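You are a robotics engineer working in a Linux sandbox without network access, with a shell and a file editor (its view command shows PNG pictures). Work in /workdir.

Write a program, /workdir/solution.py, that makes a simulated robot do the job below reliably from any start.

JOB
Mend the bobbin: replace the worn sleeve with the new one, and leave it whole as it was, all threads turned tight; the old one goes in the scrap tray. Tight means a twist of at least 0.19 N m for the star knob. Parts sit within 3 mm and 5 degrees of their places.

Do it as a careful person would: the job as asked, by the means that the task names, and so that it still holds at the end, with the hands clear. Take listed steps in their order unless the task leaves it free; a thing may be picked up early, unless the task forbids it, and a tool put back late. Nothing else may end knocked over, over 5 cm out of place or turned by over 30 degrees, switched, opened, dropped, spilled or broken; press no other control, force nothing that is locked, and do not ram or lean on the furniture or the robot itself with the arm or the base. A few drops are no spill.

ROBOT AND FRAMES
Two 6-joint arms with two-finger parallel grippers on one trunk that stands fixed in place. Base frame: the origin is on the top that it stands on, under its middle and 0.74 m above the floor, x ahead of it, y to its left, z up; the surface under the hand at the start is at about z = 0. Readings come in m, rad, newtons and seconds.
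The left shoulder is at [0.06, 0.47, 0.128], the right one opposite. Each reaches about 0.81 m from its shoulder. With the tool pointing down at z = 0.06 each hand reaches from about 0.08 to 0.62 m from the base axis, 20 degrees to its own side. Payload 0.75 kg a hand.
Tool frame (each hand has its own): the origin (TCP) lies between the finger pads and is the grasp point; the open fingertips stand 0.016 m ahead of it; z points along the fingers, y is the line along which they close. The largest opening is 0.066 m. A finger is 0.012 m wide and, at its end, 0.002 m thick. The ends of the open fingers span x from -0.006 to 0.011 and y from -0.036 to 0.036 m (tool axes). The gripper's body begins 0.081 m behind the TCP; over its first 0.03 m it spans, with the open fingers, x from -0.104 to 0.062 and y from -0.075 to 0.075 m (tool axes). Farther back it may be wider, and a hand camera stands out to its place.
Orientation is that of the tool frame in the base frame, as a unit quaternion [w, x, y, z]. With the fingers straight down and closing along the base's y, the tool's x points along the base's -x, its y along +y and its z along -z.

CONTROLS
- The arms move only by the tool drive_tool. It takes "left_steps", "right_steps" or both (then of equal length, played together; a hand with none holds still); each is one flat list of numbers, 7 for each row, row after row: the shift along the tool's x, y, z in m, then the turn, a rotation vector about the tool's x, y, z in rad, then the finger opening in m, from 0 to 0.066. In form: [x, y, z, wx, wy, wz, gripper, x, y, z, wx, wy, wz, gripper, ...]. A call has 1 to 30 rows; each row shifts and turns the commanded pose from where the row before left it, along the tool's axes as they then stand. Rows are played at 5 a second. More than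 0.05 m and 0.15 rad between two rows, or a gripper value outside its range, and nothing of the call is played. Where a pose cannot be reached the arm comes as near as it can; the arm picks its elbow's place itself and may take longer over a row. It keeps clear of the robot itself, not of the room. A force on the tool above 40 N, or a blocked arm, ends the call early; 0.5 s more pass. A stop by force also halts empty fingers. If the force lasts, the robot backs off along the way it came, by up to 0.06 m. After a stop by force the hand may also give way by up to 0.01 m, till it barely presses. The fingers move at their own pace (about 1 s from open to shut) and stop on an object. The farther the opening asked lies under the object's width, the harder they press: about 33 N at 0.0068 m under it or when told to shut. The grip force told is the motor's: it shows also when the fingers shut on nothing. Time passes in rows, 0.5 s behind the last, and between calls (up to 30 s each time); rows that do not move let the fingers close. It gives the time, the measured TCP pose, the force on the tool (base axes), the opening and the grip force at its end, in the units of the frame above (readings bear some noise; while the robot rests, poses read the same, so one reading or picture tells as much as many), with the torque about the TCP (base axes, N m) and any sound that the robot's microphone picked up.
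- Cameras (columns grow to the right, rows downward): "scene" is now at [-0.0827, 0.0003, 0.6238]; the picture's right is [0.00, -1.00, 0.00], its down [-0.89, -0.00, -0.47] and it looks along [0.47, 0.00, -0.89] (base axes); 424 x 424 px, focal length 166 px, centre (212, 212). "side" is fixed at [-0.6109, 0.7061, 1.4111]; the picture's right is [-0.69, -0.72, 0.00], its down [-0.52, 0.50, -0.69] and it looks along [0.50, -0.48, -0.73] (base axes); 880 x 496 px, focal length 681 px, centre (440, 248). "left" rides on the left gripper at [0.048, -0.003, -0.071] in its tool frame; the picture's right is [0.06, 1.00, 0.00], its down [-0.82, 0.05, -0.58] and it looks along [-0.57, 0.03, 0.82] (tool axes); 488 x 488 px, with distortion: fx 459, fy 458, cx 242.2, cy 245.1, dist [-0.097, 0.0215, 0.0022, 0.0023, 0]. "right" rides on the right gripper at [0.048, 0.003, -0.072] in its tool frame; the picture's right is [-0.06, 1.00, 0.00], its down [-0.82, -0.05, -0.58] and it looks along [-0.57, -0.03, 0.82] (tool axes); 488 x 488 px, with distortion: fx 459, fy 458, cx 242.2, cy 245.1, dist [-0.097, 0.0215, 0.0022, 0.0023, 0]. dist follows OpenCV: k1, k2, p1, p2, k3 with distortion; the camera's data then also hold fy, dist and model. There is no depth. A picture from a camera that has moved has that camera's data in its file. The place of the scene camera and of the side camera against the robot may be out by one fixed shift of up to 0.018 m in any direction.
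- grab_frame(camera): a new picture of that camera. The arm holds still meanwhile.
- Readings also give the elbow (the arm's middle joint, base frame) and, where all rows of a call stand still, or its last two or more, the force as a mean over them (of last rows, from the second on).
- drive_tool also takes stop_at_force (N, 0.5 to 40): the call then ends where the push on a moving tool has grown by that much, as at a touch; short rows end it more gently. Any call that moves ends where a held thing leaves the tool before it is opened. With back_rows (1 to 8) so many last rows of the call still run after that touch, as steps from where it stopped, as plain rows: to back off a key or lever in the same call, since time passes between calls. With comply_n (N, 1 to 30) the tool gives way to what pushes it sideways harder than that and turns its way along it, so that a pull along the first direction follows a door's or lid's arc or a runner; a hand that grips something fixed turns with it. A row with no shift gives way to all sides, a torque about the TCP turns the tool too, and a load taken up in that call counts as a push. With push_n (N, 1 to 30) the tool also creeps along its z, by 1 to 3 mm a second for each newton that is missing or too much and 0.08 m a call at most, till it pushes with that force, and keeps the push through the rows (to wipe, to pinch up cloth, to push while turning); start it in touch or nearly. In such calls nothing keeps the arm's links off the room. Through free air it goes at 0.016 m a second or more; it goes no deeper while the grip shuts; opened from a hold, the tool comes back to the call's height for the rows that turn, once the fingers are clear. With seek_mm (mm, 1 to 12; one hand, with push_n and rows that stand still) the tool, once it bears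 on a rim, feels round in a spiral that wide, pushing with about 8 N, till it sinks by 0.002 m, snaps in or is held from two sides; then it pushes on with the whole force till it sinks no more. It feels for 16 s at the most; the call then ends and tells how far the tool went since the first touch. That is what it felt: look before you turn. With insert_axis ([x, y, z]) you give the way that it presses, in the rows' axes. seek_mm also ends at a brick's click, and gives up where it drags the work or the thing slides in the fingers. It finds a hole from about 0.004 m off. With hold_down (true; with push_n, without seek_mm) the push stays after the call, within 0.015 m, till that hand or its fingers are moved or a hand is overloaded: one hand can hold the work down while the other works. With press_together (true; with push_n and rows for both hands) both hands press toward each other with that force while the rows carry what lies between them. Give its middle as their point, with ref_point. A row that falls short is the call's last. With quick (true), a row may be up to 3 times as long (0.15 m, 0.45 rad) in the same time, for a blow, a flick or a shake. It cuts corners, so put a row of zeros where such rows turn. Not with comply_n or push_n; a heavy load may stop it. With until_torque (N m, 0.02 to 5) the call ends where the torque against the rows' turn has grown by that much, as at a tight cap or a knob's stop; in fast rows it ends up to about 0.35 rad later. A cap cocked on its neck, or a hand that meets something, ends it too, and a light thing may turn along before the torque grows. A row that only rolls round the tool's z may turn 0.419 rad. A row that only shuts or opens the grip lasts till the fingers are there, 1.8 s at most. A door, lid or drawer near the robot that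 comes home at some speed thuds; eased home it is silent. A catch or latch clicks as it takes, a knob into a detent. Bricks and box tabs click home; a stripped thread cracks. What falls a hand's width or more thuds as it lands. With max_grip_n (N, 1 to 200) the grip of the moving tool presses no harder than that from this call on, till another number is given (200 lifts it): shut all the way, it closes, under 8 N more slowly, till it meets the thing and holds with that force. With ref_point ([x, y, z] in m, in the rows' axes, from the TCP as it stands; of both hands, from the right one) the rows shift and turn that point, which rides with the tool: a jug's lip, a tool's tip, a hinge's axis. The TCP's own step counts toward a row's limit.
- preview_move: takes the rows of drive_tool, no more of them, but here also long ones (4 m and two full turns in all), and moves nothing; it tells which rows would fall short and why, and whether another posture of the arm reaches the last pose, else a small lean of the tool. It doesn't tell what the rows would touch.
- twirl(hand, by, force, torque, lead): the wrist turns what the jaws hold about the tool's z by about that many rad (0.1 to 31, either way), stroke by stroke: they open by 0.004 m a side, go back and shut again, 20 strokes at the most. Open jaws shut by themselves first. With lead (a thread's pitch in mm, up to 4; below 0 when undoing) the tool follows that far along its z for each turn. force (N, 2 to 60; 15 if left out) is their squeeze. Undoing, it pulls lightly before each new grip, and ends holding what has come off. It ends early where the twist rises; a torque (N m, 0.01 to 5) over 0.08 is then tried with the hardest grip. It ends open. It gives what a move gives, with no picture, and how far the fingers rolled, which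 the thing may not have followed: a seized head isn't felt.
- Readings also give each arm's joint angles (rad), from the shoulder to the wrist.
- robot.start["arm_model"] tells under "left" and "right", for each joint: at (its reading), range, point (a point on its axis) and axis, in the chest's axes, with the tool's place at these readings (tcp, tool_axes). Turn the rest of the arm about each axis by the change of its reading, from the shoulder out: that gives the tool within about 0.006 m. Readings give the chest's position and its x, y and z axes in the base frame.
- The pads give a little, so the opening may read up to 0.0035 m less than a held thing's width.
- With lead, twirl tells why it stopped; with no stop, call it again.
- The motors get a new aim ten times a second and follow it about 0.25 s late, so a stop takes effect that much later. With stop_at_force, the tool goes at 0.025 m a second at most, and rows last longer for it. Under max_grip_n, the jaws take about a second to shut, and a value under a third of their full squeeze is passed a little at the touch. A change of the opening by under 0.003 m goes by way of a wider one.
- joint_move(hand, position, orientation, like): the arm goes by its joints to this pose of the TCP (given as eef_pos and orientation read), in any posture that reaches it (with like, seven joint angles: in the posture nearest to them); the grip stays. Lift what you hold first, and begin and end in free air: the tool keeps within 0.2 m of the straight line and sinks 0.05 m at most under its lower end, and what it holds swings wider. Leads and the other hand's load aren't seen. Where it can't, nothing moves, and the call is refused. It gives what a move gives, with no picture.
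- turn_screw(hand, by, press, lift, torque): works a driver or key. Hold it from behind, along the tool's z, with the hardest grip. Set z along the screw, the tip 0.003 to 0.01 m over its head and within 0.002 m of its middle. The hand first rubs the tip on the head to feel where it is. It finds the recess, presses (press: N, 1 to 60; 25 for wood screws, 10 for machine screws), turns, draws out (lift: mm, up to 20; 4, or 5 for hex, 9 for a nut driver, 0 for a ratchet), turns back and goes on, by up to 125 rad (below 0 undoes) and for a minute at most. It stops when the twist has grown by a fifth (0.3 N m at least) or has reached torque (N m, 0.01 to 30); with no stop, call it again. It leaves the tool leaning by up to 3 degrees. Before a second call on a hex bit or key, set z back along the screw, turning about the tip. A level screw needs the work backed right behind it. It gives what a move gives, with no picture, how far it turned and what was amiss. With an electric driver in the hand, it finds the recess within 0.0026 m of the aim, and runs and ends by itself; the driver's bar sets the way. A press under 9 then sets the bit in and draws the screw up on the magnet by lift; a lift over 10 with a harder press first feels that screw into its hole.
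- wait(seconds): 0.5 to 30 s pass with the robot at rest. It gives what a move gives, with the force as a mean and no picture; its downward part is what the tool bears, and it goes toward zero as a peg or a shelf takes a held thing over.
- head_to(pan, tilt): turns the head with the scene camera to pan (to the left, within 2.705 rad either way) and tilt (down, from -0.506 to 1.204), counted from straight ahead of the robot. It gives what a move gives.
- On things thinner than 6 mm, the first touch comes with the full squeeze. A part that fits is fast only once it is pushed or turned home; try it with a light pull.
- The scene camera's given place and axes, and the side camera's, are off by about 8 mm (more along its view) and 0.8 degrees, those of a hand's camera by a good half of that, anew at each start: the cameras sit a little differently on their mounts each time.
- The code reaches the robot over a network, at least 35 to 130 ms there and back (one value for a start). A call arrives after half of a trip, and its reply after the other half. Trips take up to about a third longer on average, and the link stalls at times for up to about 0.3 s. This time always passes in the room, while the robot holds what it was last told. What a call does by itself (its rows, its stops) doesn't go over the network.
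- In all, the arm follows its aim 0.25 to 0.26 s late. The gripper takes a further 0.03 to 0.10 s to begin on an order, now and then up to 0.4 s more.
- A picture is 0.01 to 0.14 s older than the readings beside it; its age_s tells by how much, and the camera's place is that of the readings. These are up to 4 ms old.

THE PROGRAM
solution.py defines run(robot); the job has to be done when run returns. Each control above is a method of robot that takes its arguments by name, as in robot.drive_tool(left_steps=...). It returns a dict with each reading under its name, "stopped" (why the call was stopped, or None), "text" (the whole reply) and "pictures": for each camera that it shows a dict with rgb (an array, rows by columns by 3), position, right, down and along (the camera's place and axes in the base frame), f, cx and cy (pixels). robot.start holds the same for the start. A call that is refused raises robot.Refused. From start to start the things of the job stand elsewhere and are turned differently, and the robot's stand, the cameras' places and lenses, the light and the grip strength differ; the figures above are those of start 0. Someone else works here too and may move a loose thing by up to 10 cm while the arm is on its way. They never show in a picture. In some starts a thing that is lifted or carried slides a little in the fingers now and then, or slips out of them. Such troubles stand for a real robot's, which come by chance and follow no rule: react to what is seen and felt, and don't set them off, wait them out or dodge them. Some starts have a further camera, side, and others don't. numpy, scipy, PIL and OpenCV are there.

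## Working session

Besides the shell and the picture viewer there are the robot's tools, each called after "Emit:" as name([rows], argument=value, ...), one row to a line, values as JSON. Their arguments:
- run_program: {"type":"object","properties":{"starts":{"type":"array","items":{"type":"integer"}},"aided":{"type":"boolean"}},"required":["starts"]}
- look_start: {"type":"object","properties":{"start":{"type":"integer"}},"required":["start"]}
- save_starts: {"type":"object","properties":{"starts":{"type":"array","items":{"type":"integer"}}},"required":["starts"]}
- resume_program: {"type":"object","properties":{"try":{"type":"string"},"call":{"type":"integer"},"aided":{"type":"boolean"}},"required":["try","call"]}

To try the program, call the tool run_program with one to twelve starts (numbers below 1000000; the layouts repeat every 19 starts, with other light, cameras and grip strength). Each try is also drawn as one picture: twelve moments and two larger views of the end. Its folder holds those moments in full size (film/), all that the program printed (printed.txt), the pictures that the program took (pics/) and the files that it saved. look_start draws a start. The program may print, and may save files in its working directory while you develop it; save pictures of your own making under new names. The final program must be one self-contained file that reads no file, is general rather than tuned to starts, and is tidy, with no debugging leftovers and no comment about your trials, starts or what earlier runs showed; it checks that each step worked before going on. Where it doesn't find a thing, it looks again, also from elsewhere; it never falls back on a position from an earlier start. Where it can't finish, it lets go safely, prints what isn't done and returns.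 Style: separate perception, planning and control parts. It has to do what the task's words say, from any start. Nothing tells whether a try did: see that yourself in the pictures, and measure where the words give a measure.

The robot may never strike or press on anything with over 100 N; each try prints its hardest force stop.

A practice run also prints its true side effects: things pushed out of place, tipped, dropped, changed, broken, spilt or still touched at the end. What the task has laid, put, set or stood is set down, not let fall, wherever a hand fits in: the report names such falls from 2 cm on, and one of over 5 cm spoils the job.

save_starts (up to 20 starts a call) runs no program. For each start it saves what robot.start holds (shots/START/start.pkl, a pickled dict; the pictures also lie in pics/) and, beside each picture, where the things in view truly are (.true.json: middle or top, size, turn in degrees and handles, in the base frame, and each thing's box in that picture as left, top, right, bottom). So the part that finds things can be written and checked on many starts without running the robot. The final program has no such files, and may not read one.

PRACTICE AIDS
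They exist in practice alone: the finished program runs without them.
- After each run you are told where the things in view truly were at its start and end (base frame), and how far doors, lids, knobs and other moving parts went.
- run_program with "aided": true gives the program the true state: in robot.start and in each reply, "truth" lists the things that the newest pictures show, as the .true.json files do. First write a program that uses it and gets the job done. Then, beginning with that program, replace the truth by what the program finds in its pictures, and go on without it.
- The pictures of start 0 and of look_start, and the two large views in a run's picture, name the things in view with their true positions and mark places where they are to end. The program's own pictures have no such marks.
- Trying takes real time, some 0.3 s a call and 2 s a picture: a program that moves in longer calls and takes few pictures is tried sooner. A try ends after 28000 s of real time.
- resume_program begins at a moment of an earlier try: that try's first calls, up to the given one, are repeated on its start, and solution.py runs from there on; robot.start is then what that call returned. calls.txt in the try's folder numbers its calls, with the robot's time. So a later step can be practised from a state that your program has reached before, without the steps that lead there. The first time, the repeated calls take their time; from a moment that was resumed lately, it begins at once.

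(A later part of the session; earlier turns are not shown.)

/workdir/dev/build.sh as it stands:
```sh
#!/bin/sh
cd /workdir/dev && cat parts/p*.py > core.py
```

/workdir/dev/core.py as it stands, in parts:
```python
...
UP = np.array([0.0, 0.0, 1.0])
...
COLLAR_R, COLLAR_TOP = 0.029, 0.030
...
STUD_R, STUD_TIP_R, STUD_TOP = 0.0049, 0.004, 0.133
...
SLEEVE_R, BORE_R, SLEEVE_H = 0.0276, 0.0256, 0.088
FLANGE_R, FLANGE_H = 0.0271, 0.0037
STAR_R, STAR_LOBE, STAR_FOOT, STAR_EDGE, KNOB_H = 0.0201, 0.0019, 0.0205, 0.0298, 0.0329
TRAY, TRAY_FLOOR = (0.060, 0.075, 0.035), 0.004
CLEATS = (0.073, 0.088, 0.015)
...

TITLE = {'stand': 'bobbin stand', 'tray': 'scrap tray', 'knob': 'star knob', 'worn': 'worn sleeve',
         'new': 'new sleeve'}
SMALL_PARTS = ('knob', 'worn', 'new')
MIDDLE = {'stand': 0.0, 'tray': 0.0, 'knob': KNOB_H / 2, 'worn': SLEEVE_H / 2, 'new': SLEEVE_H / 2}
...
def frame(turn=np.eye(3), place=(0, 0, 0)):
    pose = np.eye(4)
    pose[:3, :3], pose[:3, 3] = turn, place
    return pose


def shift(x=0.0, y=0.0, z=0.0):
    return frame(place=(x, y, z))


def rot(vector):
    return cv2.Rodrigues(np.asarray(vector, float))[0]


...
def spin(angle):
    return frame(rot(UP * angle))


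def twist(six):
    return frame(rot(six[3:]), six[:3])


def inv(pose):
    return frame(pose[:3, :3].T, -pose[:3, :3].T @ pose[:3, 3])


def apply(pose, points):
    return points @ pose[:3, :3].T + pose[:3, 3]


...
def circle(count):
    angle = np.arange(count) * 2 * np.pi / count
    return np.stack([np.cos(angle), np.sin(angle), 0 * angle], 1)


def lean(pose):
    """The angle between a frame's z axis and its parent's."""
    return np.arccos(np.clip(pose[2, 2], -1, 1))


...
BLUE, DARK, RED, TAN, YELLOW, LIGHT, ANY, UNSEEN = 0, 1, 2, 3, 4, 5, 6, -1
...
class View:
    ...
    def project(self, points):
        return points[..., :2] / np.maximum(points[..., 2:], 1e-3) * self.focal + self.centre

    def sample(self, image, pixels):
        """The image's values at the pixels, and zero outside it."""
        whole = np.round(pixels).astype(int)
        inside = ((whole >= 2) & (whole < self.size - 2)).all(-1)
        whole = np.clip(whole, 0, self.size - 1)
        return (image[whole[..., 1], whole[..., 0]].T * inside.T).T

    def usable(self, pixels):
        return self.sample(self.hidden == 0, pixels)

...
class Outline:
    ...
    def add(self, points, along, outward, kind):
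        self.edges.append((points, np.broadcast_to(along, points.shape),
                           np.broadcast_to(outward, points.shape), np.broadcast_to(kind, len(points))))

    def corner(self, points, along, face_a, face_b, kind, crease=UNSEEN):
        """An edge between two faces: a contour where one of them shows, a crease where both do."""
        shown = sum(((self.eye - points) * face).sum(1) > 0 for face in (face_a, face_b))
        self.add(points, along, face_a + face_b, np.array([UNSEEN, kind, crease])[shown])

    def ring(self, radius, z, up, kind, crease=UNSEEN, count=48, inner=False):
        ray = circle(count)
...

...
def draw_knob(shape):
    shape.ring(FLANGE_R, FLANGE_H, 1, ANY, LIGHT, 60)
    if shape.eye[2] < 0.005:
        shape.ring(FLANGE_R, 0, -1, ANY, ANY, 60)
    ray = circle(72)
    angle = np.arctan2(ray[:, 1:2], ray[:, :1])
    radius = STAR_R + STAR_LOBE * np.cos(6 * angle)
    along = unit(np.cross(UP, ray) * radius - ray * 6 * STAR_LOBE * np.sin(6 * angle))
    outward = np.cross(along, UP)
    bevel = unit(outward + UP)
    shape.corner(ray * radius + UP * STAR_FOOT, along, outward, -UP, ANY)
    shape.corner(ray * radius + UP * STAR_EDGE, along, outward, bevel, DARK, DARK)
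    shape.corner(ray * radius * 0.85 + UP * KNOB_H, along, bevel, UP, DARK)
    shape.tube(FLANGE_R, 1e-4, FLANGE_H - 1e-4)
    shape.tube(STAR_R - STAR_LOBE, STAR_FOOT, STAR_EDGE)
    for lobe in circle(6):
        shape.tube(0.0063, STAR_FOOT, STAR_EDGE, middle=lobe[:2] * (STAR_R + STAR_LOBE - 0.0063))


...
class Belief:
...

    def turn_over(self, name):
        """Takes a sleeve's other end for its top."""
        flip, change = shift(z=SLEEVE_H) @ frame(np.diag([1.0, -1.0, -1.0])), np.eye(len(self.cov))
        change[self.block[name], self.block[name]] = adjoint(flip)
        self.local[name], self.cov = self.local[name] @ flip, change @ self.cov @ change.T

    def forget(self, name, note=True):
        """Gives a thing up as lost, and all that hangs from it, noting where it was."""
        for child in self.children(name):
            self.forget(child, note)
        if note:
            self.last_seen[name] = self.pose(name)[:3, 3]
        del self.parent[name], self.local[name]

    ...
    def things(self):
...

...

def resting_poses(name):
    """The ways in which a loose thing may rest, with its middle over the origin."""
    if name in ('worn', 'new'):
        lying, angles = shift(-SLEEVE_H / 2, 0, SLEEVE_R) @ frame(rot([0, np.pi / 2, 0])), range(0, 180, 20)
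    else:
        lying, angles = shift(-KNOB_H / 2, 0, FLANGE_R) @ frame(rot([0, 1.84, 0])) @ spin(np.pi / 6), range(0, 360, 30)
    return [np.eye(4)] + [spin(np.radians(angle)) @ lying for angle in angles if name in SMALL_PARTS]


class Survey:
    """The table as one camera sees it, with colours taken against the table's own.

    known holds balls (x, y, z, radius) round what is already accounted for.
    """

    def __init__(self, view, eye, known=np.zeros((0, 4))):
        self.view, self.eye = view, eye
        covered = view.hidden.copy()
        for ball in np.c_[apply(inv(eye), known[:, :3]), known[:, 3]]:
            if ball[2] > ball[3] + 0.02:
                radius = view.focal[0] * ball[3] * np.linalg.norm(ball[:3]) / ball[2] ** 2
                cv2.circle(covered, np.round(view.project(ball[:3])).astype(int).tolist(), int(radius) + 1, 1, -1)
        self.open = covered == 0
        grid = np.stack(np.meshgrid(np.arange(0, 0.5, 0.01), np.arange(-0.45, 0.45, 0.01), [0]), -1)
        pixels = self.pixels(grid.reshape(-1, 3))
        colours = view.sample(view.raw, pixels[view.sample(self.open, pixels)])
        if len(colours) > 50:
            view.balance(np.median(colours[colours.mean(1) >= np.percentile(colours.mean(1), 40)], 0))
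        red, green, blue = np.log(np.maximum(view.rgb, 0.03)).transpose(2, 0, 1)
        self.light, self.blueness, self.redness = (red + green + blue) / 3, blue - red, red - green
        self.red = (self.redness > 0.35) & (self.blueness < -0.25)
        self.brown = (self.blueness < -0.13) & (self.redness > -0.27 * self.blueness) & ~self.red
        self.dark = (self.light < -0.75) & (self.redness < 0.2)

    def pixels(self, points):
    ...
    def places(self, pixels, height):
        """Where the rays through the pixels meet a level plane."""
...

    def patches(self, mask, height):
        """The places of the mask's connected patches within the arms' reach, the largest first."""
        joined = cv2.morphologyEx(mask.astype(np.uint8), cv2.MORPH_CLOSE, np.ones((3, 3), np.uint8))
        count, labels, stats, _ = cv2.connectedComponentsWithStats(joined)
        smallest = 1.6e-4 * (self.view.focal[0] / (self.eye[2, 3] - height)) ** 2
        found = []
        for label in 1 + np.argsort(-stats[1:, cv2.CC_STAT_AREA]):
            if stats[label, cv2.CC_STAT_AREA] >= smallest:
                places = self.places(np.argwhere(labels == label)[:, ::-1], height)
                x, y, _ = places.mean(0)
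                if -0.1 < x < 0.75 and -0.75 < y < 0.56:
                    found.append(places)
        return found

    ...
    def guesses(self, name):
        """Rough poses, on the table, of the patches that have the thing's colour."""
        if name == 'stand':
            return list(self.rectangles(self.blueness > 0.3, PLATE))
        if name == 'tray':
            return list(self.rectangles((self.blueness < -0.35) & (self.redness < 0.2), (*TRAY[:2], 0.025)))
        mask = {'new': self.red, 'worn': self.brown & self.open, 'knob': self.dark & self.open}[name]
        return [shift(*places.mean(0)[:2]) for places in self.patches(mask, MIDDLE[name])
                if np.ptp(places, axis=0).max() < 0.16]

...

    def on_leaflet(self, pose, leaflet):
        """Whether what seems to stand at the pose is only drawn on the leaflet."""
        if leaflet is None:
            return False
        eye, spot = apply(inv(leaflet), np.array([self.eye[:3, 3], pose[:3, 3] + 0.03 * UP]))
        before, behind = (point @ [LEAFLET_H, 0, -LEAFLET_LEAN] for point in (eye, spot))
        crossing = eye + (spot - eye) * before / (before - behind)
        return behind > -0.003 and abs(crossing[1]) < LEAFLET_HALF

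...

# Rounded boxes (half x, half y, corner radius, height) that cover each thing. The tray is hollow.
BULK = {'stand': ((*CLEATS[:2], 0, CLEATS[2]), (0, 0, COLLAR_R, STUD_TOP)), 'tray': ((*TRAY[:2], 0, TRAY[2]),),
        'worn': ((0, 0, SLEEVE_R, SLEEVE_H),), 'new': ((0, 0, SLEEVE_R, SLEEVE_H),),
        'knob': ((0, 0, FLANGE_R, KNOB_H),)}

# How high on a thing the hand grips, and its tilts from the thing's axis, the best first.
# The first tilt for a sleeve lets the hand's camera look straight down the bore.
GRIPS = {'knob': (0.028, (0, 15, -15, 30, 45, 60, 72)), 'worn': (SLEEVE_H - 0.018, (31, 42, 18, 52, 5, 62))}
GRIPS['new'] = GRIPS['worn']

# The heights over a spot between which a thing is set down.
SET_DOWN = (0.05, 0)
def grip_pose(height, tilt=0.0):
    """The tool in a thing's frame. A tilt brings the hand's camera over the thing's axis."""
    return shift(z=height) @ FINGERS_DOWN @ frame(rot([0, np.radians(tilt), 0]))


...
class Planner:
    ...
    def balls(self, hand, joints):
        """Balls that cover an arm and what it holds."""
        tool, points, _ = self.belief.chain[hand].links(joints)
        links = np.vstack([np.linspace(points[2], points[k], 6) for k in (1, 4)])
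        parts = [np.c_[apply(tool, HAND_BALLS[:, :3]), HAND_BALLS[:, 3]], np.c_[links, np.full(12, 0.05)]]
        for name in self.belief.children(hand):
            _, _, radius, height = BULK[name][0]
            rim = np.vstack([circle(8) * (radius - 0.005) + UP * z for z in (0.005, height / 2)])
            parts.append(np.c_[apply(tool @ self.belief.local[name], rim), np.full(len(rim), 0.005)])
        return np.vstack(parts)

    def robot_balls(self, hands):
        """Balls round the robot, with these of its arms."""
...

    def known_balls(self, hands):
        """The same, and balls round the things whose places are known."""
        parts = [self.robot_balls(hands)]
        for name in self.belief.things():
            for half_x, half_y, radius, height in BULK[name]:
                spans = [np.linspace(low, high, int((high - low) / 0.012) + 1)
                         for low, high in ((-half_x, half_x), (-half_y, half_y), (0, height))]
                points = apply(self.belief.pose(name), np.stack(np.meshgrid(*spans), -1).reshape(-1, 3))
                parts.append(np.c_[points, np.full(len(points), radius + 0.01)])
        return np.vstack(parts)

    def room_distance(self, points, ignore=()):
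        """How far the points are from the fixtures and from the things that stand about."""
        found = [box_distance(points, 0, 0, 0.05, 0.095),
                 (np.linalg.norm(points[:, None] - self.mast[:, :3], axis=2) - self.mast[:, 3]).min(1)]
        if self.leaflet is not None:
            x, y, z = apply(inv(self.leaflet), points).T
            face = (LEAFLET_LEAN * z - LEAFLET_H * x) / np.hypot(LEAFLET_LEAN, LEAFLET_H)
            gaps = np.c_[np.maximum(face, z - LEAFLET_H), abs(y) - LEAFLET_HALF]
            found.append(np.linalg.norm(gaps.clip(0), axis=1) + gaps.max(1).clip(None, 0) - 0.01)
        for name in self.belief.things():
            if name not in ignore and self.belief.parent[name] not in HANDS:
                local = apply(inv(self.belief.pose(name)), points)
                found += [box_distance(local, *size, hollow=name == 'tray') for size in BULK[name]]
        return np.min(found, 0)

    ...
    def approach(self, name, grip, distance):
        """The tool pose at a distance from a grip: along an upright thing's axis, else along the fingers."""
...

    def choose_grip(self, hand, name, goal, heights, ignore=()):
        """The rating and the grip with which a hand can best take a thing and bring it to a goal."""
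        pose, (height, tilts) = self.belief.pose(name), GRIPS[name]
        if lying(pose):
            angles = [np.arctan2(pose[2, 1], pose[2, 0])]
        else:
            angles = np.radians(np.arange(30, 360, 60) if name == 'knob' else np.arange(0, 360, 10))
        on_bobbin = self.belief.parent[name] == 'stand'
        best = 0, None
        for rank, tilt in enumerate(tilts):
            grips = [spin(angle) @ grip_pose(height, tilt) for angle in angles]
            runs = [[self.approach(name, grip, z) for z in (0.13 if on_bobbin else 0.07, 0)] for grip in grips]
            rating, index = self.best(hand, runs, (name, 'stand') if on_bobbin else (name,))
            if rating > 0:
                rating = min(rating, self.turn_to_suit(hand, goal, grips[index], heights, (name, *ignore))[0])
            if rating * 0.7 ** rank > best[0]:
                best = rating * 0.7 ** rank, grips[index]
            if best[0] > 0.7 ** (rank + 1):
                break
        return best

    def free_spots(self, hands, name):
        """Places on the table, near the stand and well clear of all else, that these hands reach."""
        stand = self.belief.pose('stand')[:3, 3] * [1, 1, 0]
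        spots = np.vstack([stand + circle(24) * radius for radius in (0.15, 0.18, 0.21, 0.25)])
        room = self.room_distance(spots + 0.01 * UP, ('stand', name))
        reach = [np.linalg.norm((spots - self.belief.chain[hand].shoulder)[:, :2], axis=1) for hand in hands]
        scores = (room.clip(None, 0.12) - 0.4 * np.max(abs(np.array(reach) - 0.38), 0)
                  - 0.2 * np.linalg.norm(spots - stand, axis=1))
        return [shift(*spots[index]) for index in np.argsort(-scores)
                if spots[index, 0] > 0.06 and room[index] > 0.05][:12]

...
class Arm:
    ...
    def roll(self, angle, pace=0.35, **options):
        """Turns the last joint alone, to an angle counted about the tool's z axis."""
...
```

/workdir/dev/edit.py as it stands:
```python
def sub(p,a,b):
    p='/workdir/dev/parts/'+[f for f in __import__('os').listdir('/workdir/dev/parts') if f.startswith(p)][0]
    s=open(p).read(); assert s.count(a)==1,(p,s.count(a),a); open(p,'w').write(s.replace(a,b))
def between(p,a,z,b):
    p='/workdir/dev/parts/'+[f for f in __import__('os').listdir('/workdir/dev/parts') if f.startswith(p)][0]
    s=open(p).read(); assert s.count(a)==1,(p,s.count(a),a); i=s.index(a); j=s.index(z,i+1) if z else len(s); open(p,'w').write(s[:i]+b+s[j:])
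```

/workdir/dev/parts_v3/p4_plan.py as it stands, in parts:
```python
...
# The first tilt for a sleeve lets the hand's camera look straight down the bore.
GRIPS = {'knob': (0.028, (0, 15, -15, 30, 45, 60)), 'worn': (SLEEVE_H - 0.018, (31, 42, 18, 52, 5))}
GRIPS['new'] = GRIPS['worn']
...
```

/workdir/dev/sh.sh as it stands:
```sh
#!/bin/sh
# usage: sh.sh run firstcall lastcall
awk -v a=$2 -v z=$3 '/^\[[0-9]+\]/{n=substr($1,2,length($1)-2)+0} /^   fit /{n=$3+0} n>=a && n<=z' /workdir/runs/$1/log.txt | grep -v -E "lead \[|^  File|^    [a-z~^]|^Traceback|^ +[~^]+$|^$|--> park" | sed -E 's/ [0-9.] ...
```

```bash
cd /workdir; dev/sh.sh 031_start34 94 125 220 | grep -v "fit .* knob 0\.[012]" | head -70; ls runs/031_start34/pics | grep png | tr '\n' ' '
```

```text
 fit right 94 knob 0.73 n=90 each [0.73] |u| 0.8 [-0.5 -0.9 -0.2][-0.2 0. 0.1]
 fit right 94 knob 0.73 n=90 each [0.73] |u| 0.3 [-0.5 -0.9 -0.2][-0.2 0.1 0.1]
 knob: [ 0.2199 -0.0347 0.1446] tilt 0.17 yaw 140 | in right: [ 0.7 0.1 27.2] ax [-0.003 -0.002 -1. ] | true [0.215, -0.031, 0.144] tilt 0 yaw 51.0
--> draw_off right
[95] t=225.2 right rows 9 sum [ -0.6 -1.7 -26.9] roll -0.01 g 0.0 -> [0.2101, -0.0316, 0.179] j7 -2.794 F [0.2, 0.8, -6.2] T [0.23, -0.14, 0.01] op 0.0373 22.7 
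 fit right 96 knob 0.71 n=90 each [0.71] |u| 0.1 [-0. 0. -0.][ 0. -0. 0.]
 fit right 96 knob 0.71 n=90 each [0.71] |u| 0.0 [-0. 0. -0.][ 0. -0. 0.1]
 knob: [ 0.2195 -0.0354 0.1638] tilt 0.40 yaw 140 | in right: [ 0.7 0.1 27.2] ax [-0.003 -0.001 -1. ] | true [0.214, -0.031, 0.164] tilt 1 yaw 51.0
 fit right 96 stand+worn 0.72 n=111 each [0.71, 0.72] |u| 0.7 [ 0.2 0. -0.2][-0. -0. -0.] [ 0.2 -0. -0.2][-0. 0. -0.]
 stand: [ 0.2201 -0.0342 0.0665] tilt 0.05 yaw 0 | true [0.215, -0.03, 0.067] tilt 0 yaw -89.0
 worn: [ 0.2199 -0.0344 0.074 ] tilt 0.05 yaw 0 | in stand: [-0.1 -0.2 30. ] ax [0.001 0.001 1. ] | true [0.215, -0.03, 0.074] tilt 0 yaw -89.0
 REL knob bottom [ -0.7 -1. 148. ] tilt [0.3 0.3] | true mid [ -1. -1. 148.] tilt 1
=== end 02_unscrew_the_star_knob cpu 24.5
=== checkpoint 03_put_the_star_knob_aside at call 96 t=225.2
--> glance tray new
 fit scene 97 tray 0.77 n=104 each [0.77] |u| 0.3 [ 0.4 0.2 -1.3][-0.1 0.2 0. ]
 fit scene 97 tray 0.77 n=104 each [0.77] |u| 0.3 [ 0.4 0.2 -1.3][-0.1 0.2 0. ]
 fit scene 97 tray 0.77 n=104 each [0.77] |u| 0.3 [ 0.3 0.1 -1.2][-0.1 0.2 0.1]
 tray: [0.2208 0.2013 0.0175] tilt 0.01 yaw 3 | true [0.215, 0.2, 0.018] tilt 0 yaw -87.0
 fit scene 97 new none
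--> set_aside right 
--> carry right [ 0.114 -0.14 0. ] (0.05, 0)
--> draw_off right
--> travel [ 0.114 -0.141 0.077]
[98] t=232.1 right rows 26 sum [-148.4 -0.9 113.1] roll 0.04 g 0.0 -> [0.1038, -0.1379, 0.1788] j7 -2.611 F [-0.7, -2.8, -3.2] T [0.15, -0.1, -0.01] op 0.0002 4.3 stopped in row 20 (right hand): the held thing left the t
 >> heard: thud
 >> stopped in row 20 (right hand): the held thing left the tool; the commanded pose is now the measured one
core.Trouble: the right hand was stopped: stopped in row 20 (right hand): the held thing left the tool; the commanded pose is now the measured one
=== end 03_put_the_star_knob_aside cpu 1.0
!!! Could not put the star knob aside this time: the right hand was stopped: stopped in row 20 (right hand): the held thing left the tool; the commanded pose is now the measured one
--> recover 
[99] t=233.3 left rows 3 sum [0. 0. 0.] roll 0.00 g 0.066 {'max_grip_n': 25} -> [0.2579, 0.4709, 0.3274] j7 -0.005 F [-0.6, -0.5, -0.5] T [0.0, 0.0, -0.02] op 0.0658 0.1 
[100] joint_move {'hand': 'left', 'position': [0.25745175706829926, 0.4710046000562747, 0.3297804348140858], 'orientation': [0.0014511479274316105, -0.0009054093328121868, 0.999997668118018, 0.0013183937799709686], 'like
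[102] t=236.2 right rows 3 sum [0. 0. 0.] roll 0.00 g 0.066 {'max_grip_n': 25} -> [0.1038, -0.1377, 0.1797] j7 -2.611 F [-0.1, -3.7, -3.1] T [0.18, 0.04, -0.02] op 0.0653 0.0 
[103] t=238.0 right rows 6 sum [ -0.9 -3.3 -36.8] roll -0.02 g 0.066 -> [0.1047, -0.1369, 0.2118] j7 -2.613 F [-0.1, 1.9, -3.8] T [0.27, 0.01, 0.0] op 0.0653 0.1 
[104] joint_move {'hand': 'right', 'position': [0.1032915155367769, -0.13829596299729346, 0.21571887073619497], 'orientation': [-0.04491254251590176, 0.9072974966948756, 0.4178138524025062, -0.015023340392414706], 'like'
=== checkpoint 04_find_the_star_knob at call 104 t=238.8
--> find knob
--> fell_back knob
<-- fell_back = False
--> travel [ 0.26 -0.47 0.328]
[105] t=245.5 right rows 30 sum [128.7 120.7 -71.7] roll 1.70 g 0.066 -> [0.2457, -0.2555, 0.2621] j7 -1.504 F [2.3, 2.3, -2.3] T [0.2, -0.14, -0.02] op 0.0653 0.0 
[106] t=252.2 right rows 30 sum [152.1 -40.8 -64.4] roll 1.81 g 0.066 -> [0.2733, -0.4204, 0.314] j7 -0.33 F [1.4, -0.3, -3.7] T [0.03, -0.23, 0.03] op 0.0653 0.1 
[107] t=255.2 right rows 12 sum [ 23.1 -30.1 -14.5] roll 0.48 g 0.066 -> [0.2595, -0.4574, 0.3257] j7 -0.005 F [0.7, -0.4, -4.3] T [-0.04, -0.2, -0.05] op 0.0653 0.0 
--> inspect knob 
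--> travel [-0.093 -0.474 0.19 ]
[109] t=262.3 right rows 30 sum [ 155.2 -376.4 152.9] roll 1.49 g 0.066 -> [-0.0427, -0.595, 0.2107] j7 -0.548 F [-2.0, -4.6, 2.9] T [0.18, -0.18, -0.09] op 0.0653 0.1 
[110] t=265.3 right rows 12 sum [ 85.8 -54.8 68.4] roll 0.39 g 0.066 -> [-0.0838, -0.4853, 0.1823] j7 -0.721 F [-1.2, -2.2, 3.3] T [0.06, -0.23, -0.08] op 0.0653 0.2 
--> identify knob [-0.095 -0.521 0. ]
 fit right 111 knob 0.40 n=194 each [0.4] |u| 2.9 [-10.7 -9.3 23.1][-26.3 11.4 -7.9]
 fit right 111 knob 0.41 n=195 each [0.41] |u| 1.9 [-6.6 -5.6 15.8][-1.1 -3. 0.1]
 fit right 111 knob 0.40 n=194 each [0.4] |u| 2.9 [ -6.3 -10.5 6.5][ 23.9 -17.5 7.9]
<-- identify = False
--> identify knob [-0.093 -0.474 0. ]
 fit right 111 knob 0.40 n=194 each [0.4] |u| 3.2 [ -5.8 -24.1 -23.7][-26.4 11.4 -7.9]
 fit right 111 knob 0.41 n=195 each [0.41] |u| 2.6 [ 7.2 -4.5 -29.9][-1.1 -3. 0.2]
 fit right 111 knob 0.41 n=195 each [0.41] |u| 3.2 [ 16.9 14.5 -25.4][ 24. -17.7 8.2]
<-- identify = False
<-- inspect = False
--> inspect knob 
--> travel [ 0.26 -0.47 0.328]
[112] t=280.2 right rows 30 sum [-202.5 306.7 -188.8] roll -1.39 g 0.066 -> [0.2124, -0.5845, 0.2915] j7 -0.173 F [1.2, -1.1, -4.5] T [-0.19, -0.12, 0.02] op 0.0653 0.1 
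[113] t=283.2 right rows 12 sum [ -9.6 136.6 -35. ] roll -0.48 g 0.066 -> [0.2562, -0.4596, 0.3337] j7 -0.002 F [-3.1, -0.3, -6.3] T [-0.08, -0.25, -0.03] op 0.0653 0.0 
--> travel [-0.092 0.481 0.19 ]
[114] t=289.8 left rows 30 sum [150. 388.9 183.4] roll -1.61 g 0.066 -> [-0.0615, 0.5841, 0.2118] j7 -0.463 F [-2.3, 4.6, 3.1] T [-0.14, -0.2, 0.08] op 0.0658 0.2 
[115] t=292.6 left rows 11 sum [67.5 56.5 64.6] roll -0.35 g 0.066 -> [-0.094, 0.4832, 0.1876] j7 -0.586 F [-3.1, 1.9, 0.3] T [0.07, 0.05, 0.0] op 0.0658 0.0 
--> identify knob [-0.092 0.481 0. ]
 fit left 116 knob 0.35 n=195 each [0.35] |u| 3.2 [ 18.5 9.9 -48.4][ 2. -2.9 2.6]
 fit left 116 knob 0.32 n=167 each [0.32] |u| 3.8 [ 25.3 9.3 -68.7][ 2.5 -0.8 2.3]
<-- identify = False
000_left.png 000_right.png 000_scene.png 000_side.png 008_left.png 011_left.png 017_right.png 020_right.png 021_scene.png 025_right.png 029_right.png 034_right.png 036_right.png 042_right.png 051_right.png 062_right.png 071_right.png 082_right.png 091_right.png 097_right.png 104_right.png 110_right.png 116_right.png 120_right.png 122_right.png 123_scene.png 127_right.png 136_scene.png 139_right.png 145_left.png 151_right.png 154_right.png 156_right.png 159_right.png 164_left.png 169_right.png 174_left.png 180_right.png 183_right.png 188_left.png 194_right.png 196_right.png 202_left.png 204_left.png 210_right.png 216_left.png 219_left.png 221_left.png 224_left.png 
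```

View /workdir/runs/031_start34/film.png

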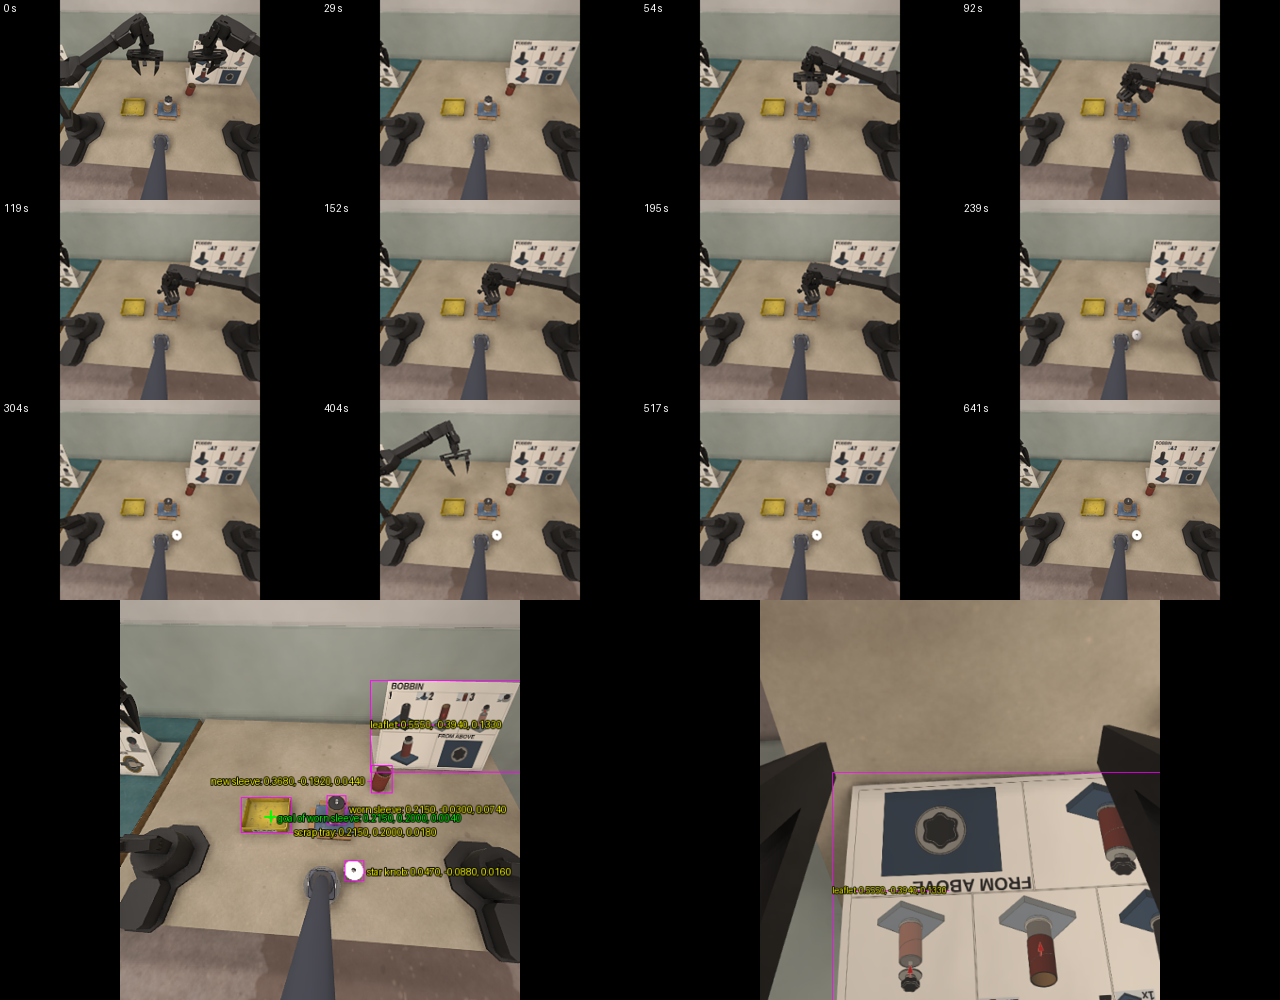

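```bash
cd /workdir; grep -E "identify knob" runs/031_start34/log.txt | sed -n 1,14p | tr '\n' ';'; echo; grep -A1 -E "identify knob \[ ?0.(0|1)[0-9]* +-0.(0|1)" runs/031_start34/log.txt | grep fit | cut -c1-40; cp runs/031_start34/pics/123_scene.png pics/s34.png; python3 - <<'EOF'
import cv2,glob,re
log=open('/workdir/runs/031_start34/log.txt').read()
ns=re.findall(r'identify knob \[ ?0\.[01]\d* +-0\.[01].*\n   fit \w+ (\d+)',log)
ims=[cv2.resize(cv2.imread(sorted(glob.glob(f'/workdir/runs/031_start34/fit/{int(n):03d}_*jpg'))[0]),(600,600)) for n in sorted(set(ns))[:2]]
s=cv2.imread('/workdir/runs/031_start34/pics/136_scene.png'); ims.append(cv2.resize(s,(600,600),interpolation=cv2.INTER_CUBIC))
cv2.imwrite('/workdir/pics/m.png',cv2.hconcat(ims))
EOF
```

```text
(no output)
```

View /workdir/pics/m.png

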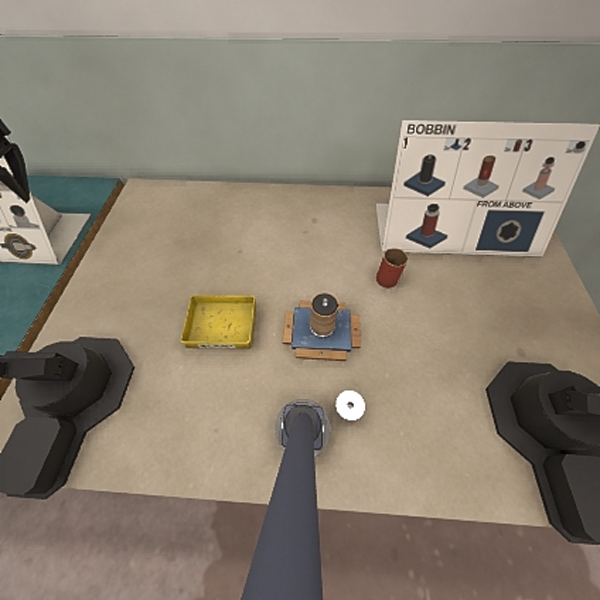

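```bash
cd /workdir; python3 - <<'EOF'
import cv2,glob,re
log=open('/workdir/runs/031_start34/log.txt').read()
ms=re.findall(r'identify +knob \[ *(\S+) +(\S+).*\n   fit (\w+) (\d+)',log)
print([(m[0],m[1],m[3]) for m in ms][:30])
ns=[m[3] for m in ms if abs(float(m[0])-0.05)<0.1 and abs(float(m[1])+0.09)<0.1]
ims=[cv2.resize(cv2.imread(sorted(glob.glob(f'/workdir/runs/031_start34/fit/{int(n):03d}_*jpg'))[0]),(600,600)) for n in sorted(set(ns))[:2]]
print(ns); cv2.imwrite('/workdir/pics/m.png',cv2.hconcat(ims))
EOF
```

```text
[('-0.095', '-0.521', '111'), ('-0.093', '-0.474', '111'), ('-0.092', '0.481', '116'), ('0.115', '-0.139', '121'), ('0.1', '-0.13', '123'), ('0.26', '-0.13', '125'), ('0.1', '-0.29', '127'), ('0.05', '-0.072', '131'), ('0.209', '0.104', '131'), ('0.1', '0.03', '131'), ('0.26', '-0.29', '135'), ('0.257', '0.11', '139'), ('0.26', '0.03', '139'), ('0.42', '-0.13', '144'), ('0.1', '-0.45', '147'), ('0.1', '0.19', '151'), ('0.483', '-0.312', '156'), ('0.42', '-0.29', '156'), ('0.26', '-0.45', '158'), ('0.42', '0.03', '163'), ('0.26', '0.19', '165'), ('0.475', '-0.33', '170'), ('0.42', '-0.45', '170'), ('0.42', '0.19', '175'), ('0.1', '0.35', '178'), ('0.26', '0.35', '180'), ('0.42', '0.35', '182')]
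['121', '123', '131']
```

View /workdir/pics/m.png

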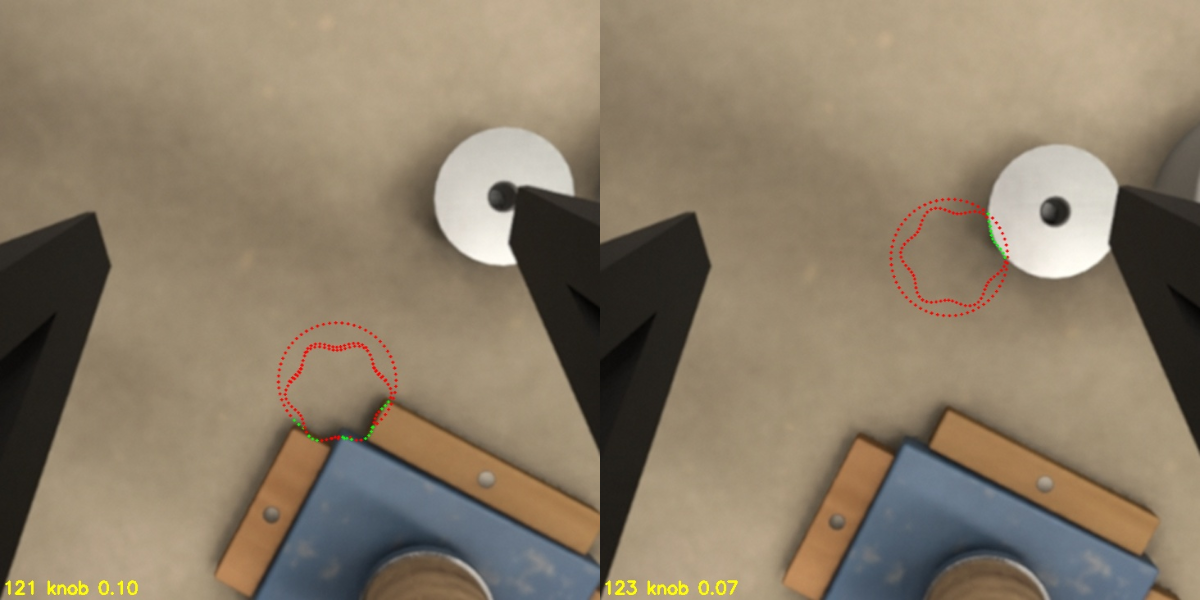

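```bash
cd /workdir/dev; cat > /tmp/e4.py <<'EOF'
import sys; sys.path.insert(0,'/workdir/dev')
from edit import *
# geometry
sub('p0',"FLANGE_R, FLANGE_H = 0.0271, 0.0037","FLANGE_R, FLANGE_H, HOLE_R = 0.0271, 0.0037, 0.006")
sub('p0','''def twist(six):''','''def tip(degrees):
    return frame(rot([0, np.radians(degrees), 0]))


def twist(six):''')
# drawing
sub('p1','''        shape.ring(FLANGE_R, 0, -1, ANY, ANY, 60)
''','''        shape.ring(FLANGE_R, 0, -1, ANY, ANY, 60)
    if shape.eye[2] < -0.5 * np.hypot(*shape.eye[:2]):
        shape.ring(HOLE_R, 0, -1, LIGHT, LIGHT, 20, inner=True)
''')
sub('p1','''    shape.corner(ray * radius + UP * STAR_EDGE, along, outward, bevel, DARK, DARK)
''','''    from_side = np.hypot(*shape.eye[:2]) > 2 * (shape.eye[2] - STAR_FOOT)
    shape.corner(ray * radius + UP * STAR_EDGE, along, outward, bevel, DARK, UNSEEN if from_side else DARK)
    facing = ((shape.eye - ray * radius) * outward).sum(1) > 0
    for index in np.flatnonzero(facing != np.roll(facing, 1)) if from_side else ():
        heights = np.linspace(STAR_FOOT + 0.002, STAR_EDGE, 6)[:, None]
        shape.add(ray[index] * radius[index] + UP * heights, UP, outward[index], DARK)
''')
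between('p2','    def turn_over(self, name):','    def forget(','')
between('p3','def resting_poses(name):','class Survey:','''def tipped(name, degrees):
    """The pose of a small part that leans this far and touches the ground, its middle over the origin."""
    angle, (_, _, radius, height) = np.radians(degrees), BULK[name][0]
    lowest = max(radius * np.sin(angle), -height * np.cos(angle))
    return shift(x=-MIDDLE[name] * np.sin(angle), z=lowest) @ tip(degrees)


def resting_poses(name):
    """The ways in which a loose thing may rest."""
    if name == 'knob':
        return [np.eye(4), tipped(name, 180)] + [spin(angle) @ tipped(name, 105) for angle in np.arange(0, 6, 0.52)]
    return [np.eye(4)] + [spin(angle) @ tipped(name, 90) for angle in np.arange(0, 3, 0.35) if name in SMALL_PARTS]


''')
between('p3','''        covered = view.hidden.copy()''','''        grid = np.stack(''','''        self.open = self.uncovered(known)
''')
sub('p3','''        self.dark = (self.light < -0.75) & (self.redness < 0.2)
''','''        self.grey = ((self.light < -0.75) & (self.redness < 0.2)) | (self.blueness > 0.12)

    def uncovered(self, balls):
        covered, focal = self.view.hidden.copy(), self.view.focal[0]
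        for centre, radius in zip(apply(inv(self.eye), balls[:, :3]), balls[:, 3]):
            if centre[2] > radius + 0.02:
                size = int(focal * radius * np.linalg.norm(centre) / centre[2] ** 2) + 1
                cv2.circle(covered, np.round(self.view.project(centre)).astype(int).tolist(), size, 1, -1)
        return covered == 0
''')
sub('p3',"if -0.1 < x < 0.75 and","if -0.04 < x < 0.75 and")
between('p3',"        mask = {'new': self.red, 'worn'","    def on_leaflet(",'''        return self.spots({'new': self.red, 'worn': self.brown & self.open, 'knob': self.grey & self.open}[name])

    def spots(self, mask):
        """Rough poses of the patches that are no larger than a small part."""
        return [shift(*places.mean(0)[:2]) for places in self.patches(mask, 0.035)
                if np.ptp(places, axis=0).max() < 0.16]

    def changes(self, earlier, known):
        """Where the same camera now sees something else than in an earlier survey."""
        change = abs(np.log((self.view.rgb + 0.15) / (earlier.view.rgb + 0.15))).max(2)
        return self.spots((change > 0.25) & self.uncovered(known))

    def shows(self, name, pose):
        """Whether a small part's colour is where it should be. Both sleeves are brown inside."""
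        mask = {'new': self.red | self.brown, 'worn': self.brown, 'knob': self.grey}[name]
        girth = circle(12) * (STAR_R / 2 if name == 'knob' else BORE_R)
        pixels = self.pixels(apply(pose, np.vstack([girth + UP * MIDDLE[name] * part for part in (0.6, 1.4)])))
        return self.view.sample(mask, pixels).sum() > 0.6 * self.view.usable(pixels).sum()

''')
# planning
between('p4',"# Rounded boxes (half x","# How high on a thing",'')
sub('p0',"TITLE = {",'''# Rounded boxes (half x, half y, corner radius, height) that cover each thing. The tray is hollow.
BULK = {'stand': ((*CLEATS[:2], 0, CLEATS[2]), (0, 0, COLLAR_R, STUD_TOP)), 'tray': ((*TRAY[:2], 0, TRAY[2]),),
        'worn': ((0, 0, SLEEVE_R, SLEEVE_H),), 'new': ((0, 0, SLEEVE_R, SLEEVE_H),),
        'knob': ((0, 0, FLANGE_R, KNOB_H),)}
TITLE = {''')
sub('p4',"(31, 42, 18, 52, 5, 62)","(31, 42, 18, 52, 5)")
sub('p4',"(0, 15, -15, 30, 45, 60, 72)","(0, 15, -15, 30, 45, 60)")
sub('p4','''# The heights over a spot''','''# For a fallen thing: the grip's height and tilt, and the lean at which it is let go. From a small lean
# it settles upright. A knob that lies on its head is first laid on its side, held by the flange.
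RIGHTINGS = {'knob': ((0.027, 65, 22), (0.027, 75, 32), (0.027, 85, 42),
                      (0.003, 145, 105), (0.003, 135, 105), (0.003, 152, 105)),
             'worn': ((0.07, 52, 0), (0.07, 62, 0), (0.07, 42, 0), (0.07, 72, 10), (0.07, 80, 18))}
RIGHTINGS['new'] = RIGHTINGS['worn']

# The heights over a spot''')
sub('p4',"FINGERS_DOWN @ frame(rot([0, np.radians(tilt), 0]))","FINGERS_DOWN @ tip(tilt)")
sub('p4',"for z in (0.005, height / 2)])","for z in (0.005, height / 2, height - 0.005)])")
between('p4','    def known_balls(self, hands):','    def room_distance(','''    def known_balls(self, hands, flat=True):
        """The same, and balls round the things whose places are known, with the flat ones or without."""
        parts = [self.robot_balls(hands)]
        for name in self.belief.things():
            for half_x, half_y, radius, height in BULK[name]:
                if flat or radius:
                    spans = [np.linspace(low, high, int((high - low) / 0.012) + 1)
                             for low, high in ((-half_x, half_x), (-half_y, half_y), (0, height))]
                    points = apply(self.belief.pose(name), np.stack(np.meshgrid(*spans), -1).reshape(-1, 3))
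                    parts.append(np.c_[points, np.full(len(points), radius + 0.01)])
        return np.vstack(parts)

''')
between('p4',"        pose, (height, tilts) = self.belief.pose(name), GRIPS[name]","        on_bobbin = ",'''        height, tilts = GRIPS[name]
        angles = np.radians(np.arange(30, 360, 60) if name == 'knob' else np.arange(0, 360, 10))
''')
sub('p4','''    def free_spots(self''','''    def choose_righting(self, hand, name):
        """The rating and the grip with which a hand can best take a fallen thing, and how to let it go."""
        pose, best = self.belief.pose(name), (0, None, None)
        ends = [np.eye(4)] + [shift(z=SLEEVE_H) @ tip(180)] * (name != 'knob')
        turns = np.arange(0, 360, 10) if lean(pose) > 2.6 else [0]
        bases = [end @ spin(np.arctan2(*(pose @ end)[2, 1::-1]) + np.radians(turn)) for end in ends for turn in turns]
        for rank, (height, tilt, angle) in enumerate(RIGHTINGS[name]):
            if abs(np.degrees(lean(pose)) - angle) > 50:
                grips = [base @ grip_pose(height, tilt) for base in bases]
                runs = [[self.approach(name, grip, distance) for distance in (0.07, 0)] for grip in grips]
                rating, index = self.best(hand, runs, (name,))
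                if rating * 0.9 ** rank > best[0]:
                    best = rating * 0.9 ** rank, grips[index], spin(np.pi) @ tipped(name, -angle) @ inv(bases[index])
        return best

    def free_spots(self''')
EOF
python3 /tmp/e4.py && ./build.sh && python3 - <<'EOF'
import sys; sys.path.insert(0,'/workdir/dev')
from core import *
np.set_printoptions(precision=3,suppress=True)
print(grip_pose(0.07,52))
print(tipped('knob',105)@grip_pose(0.027,75)); print(tipped('knob',105)@spin(np.pi)@grip_pose(0.027,75))
EOF
```

```text
[[-0.616  0.    -0.788  0.   ]
 [ 0.     1.     0.     0.   ]
 [ 0.788  0.    -0.616  0.07 ]
 [ 0.     0.     0.     1.   ]]
[[ 1.     0.     0.     0.01 ]
 [ 0.     1.     0.     0.   ]
 [-0.     0.     1.     0.019]
 [ 0.     0.     0.     1.   ]]
[[ 0.866  0.    -0.5    0.01 ]
 [-0.    -1.    -0.     0.   ]
 [-0.5    0.    -0.866  0.019]
 [ 0.     0.     0.     1.   ]]
```

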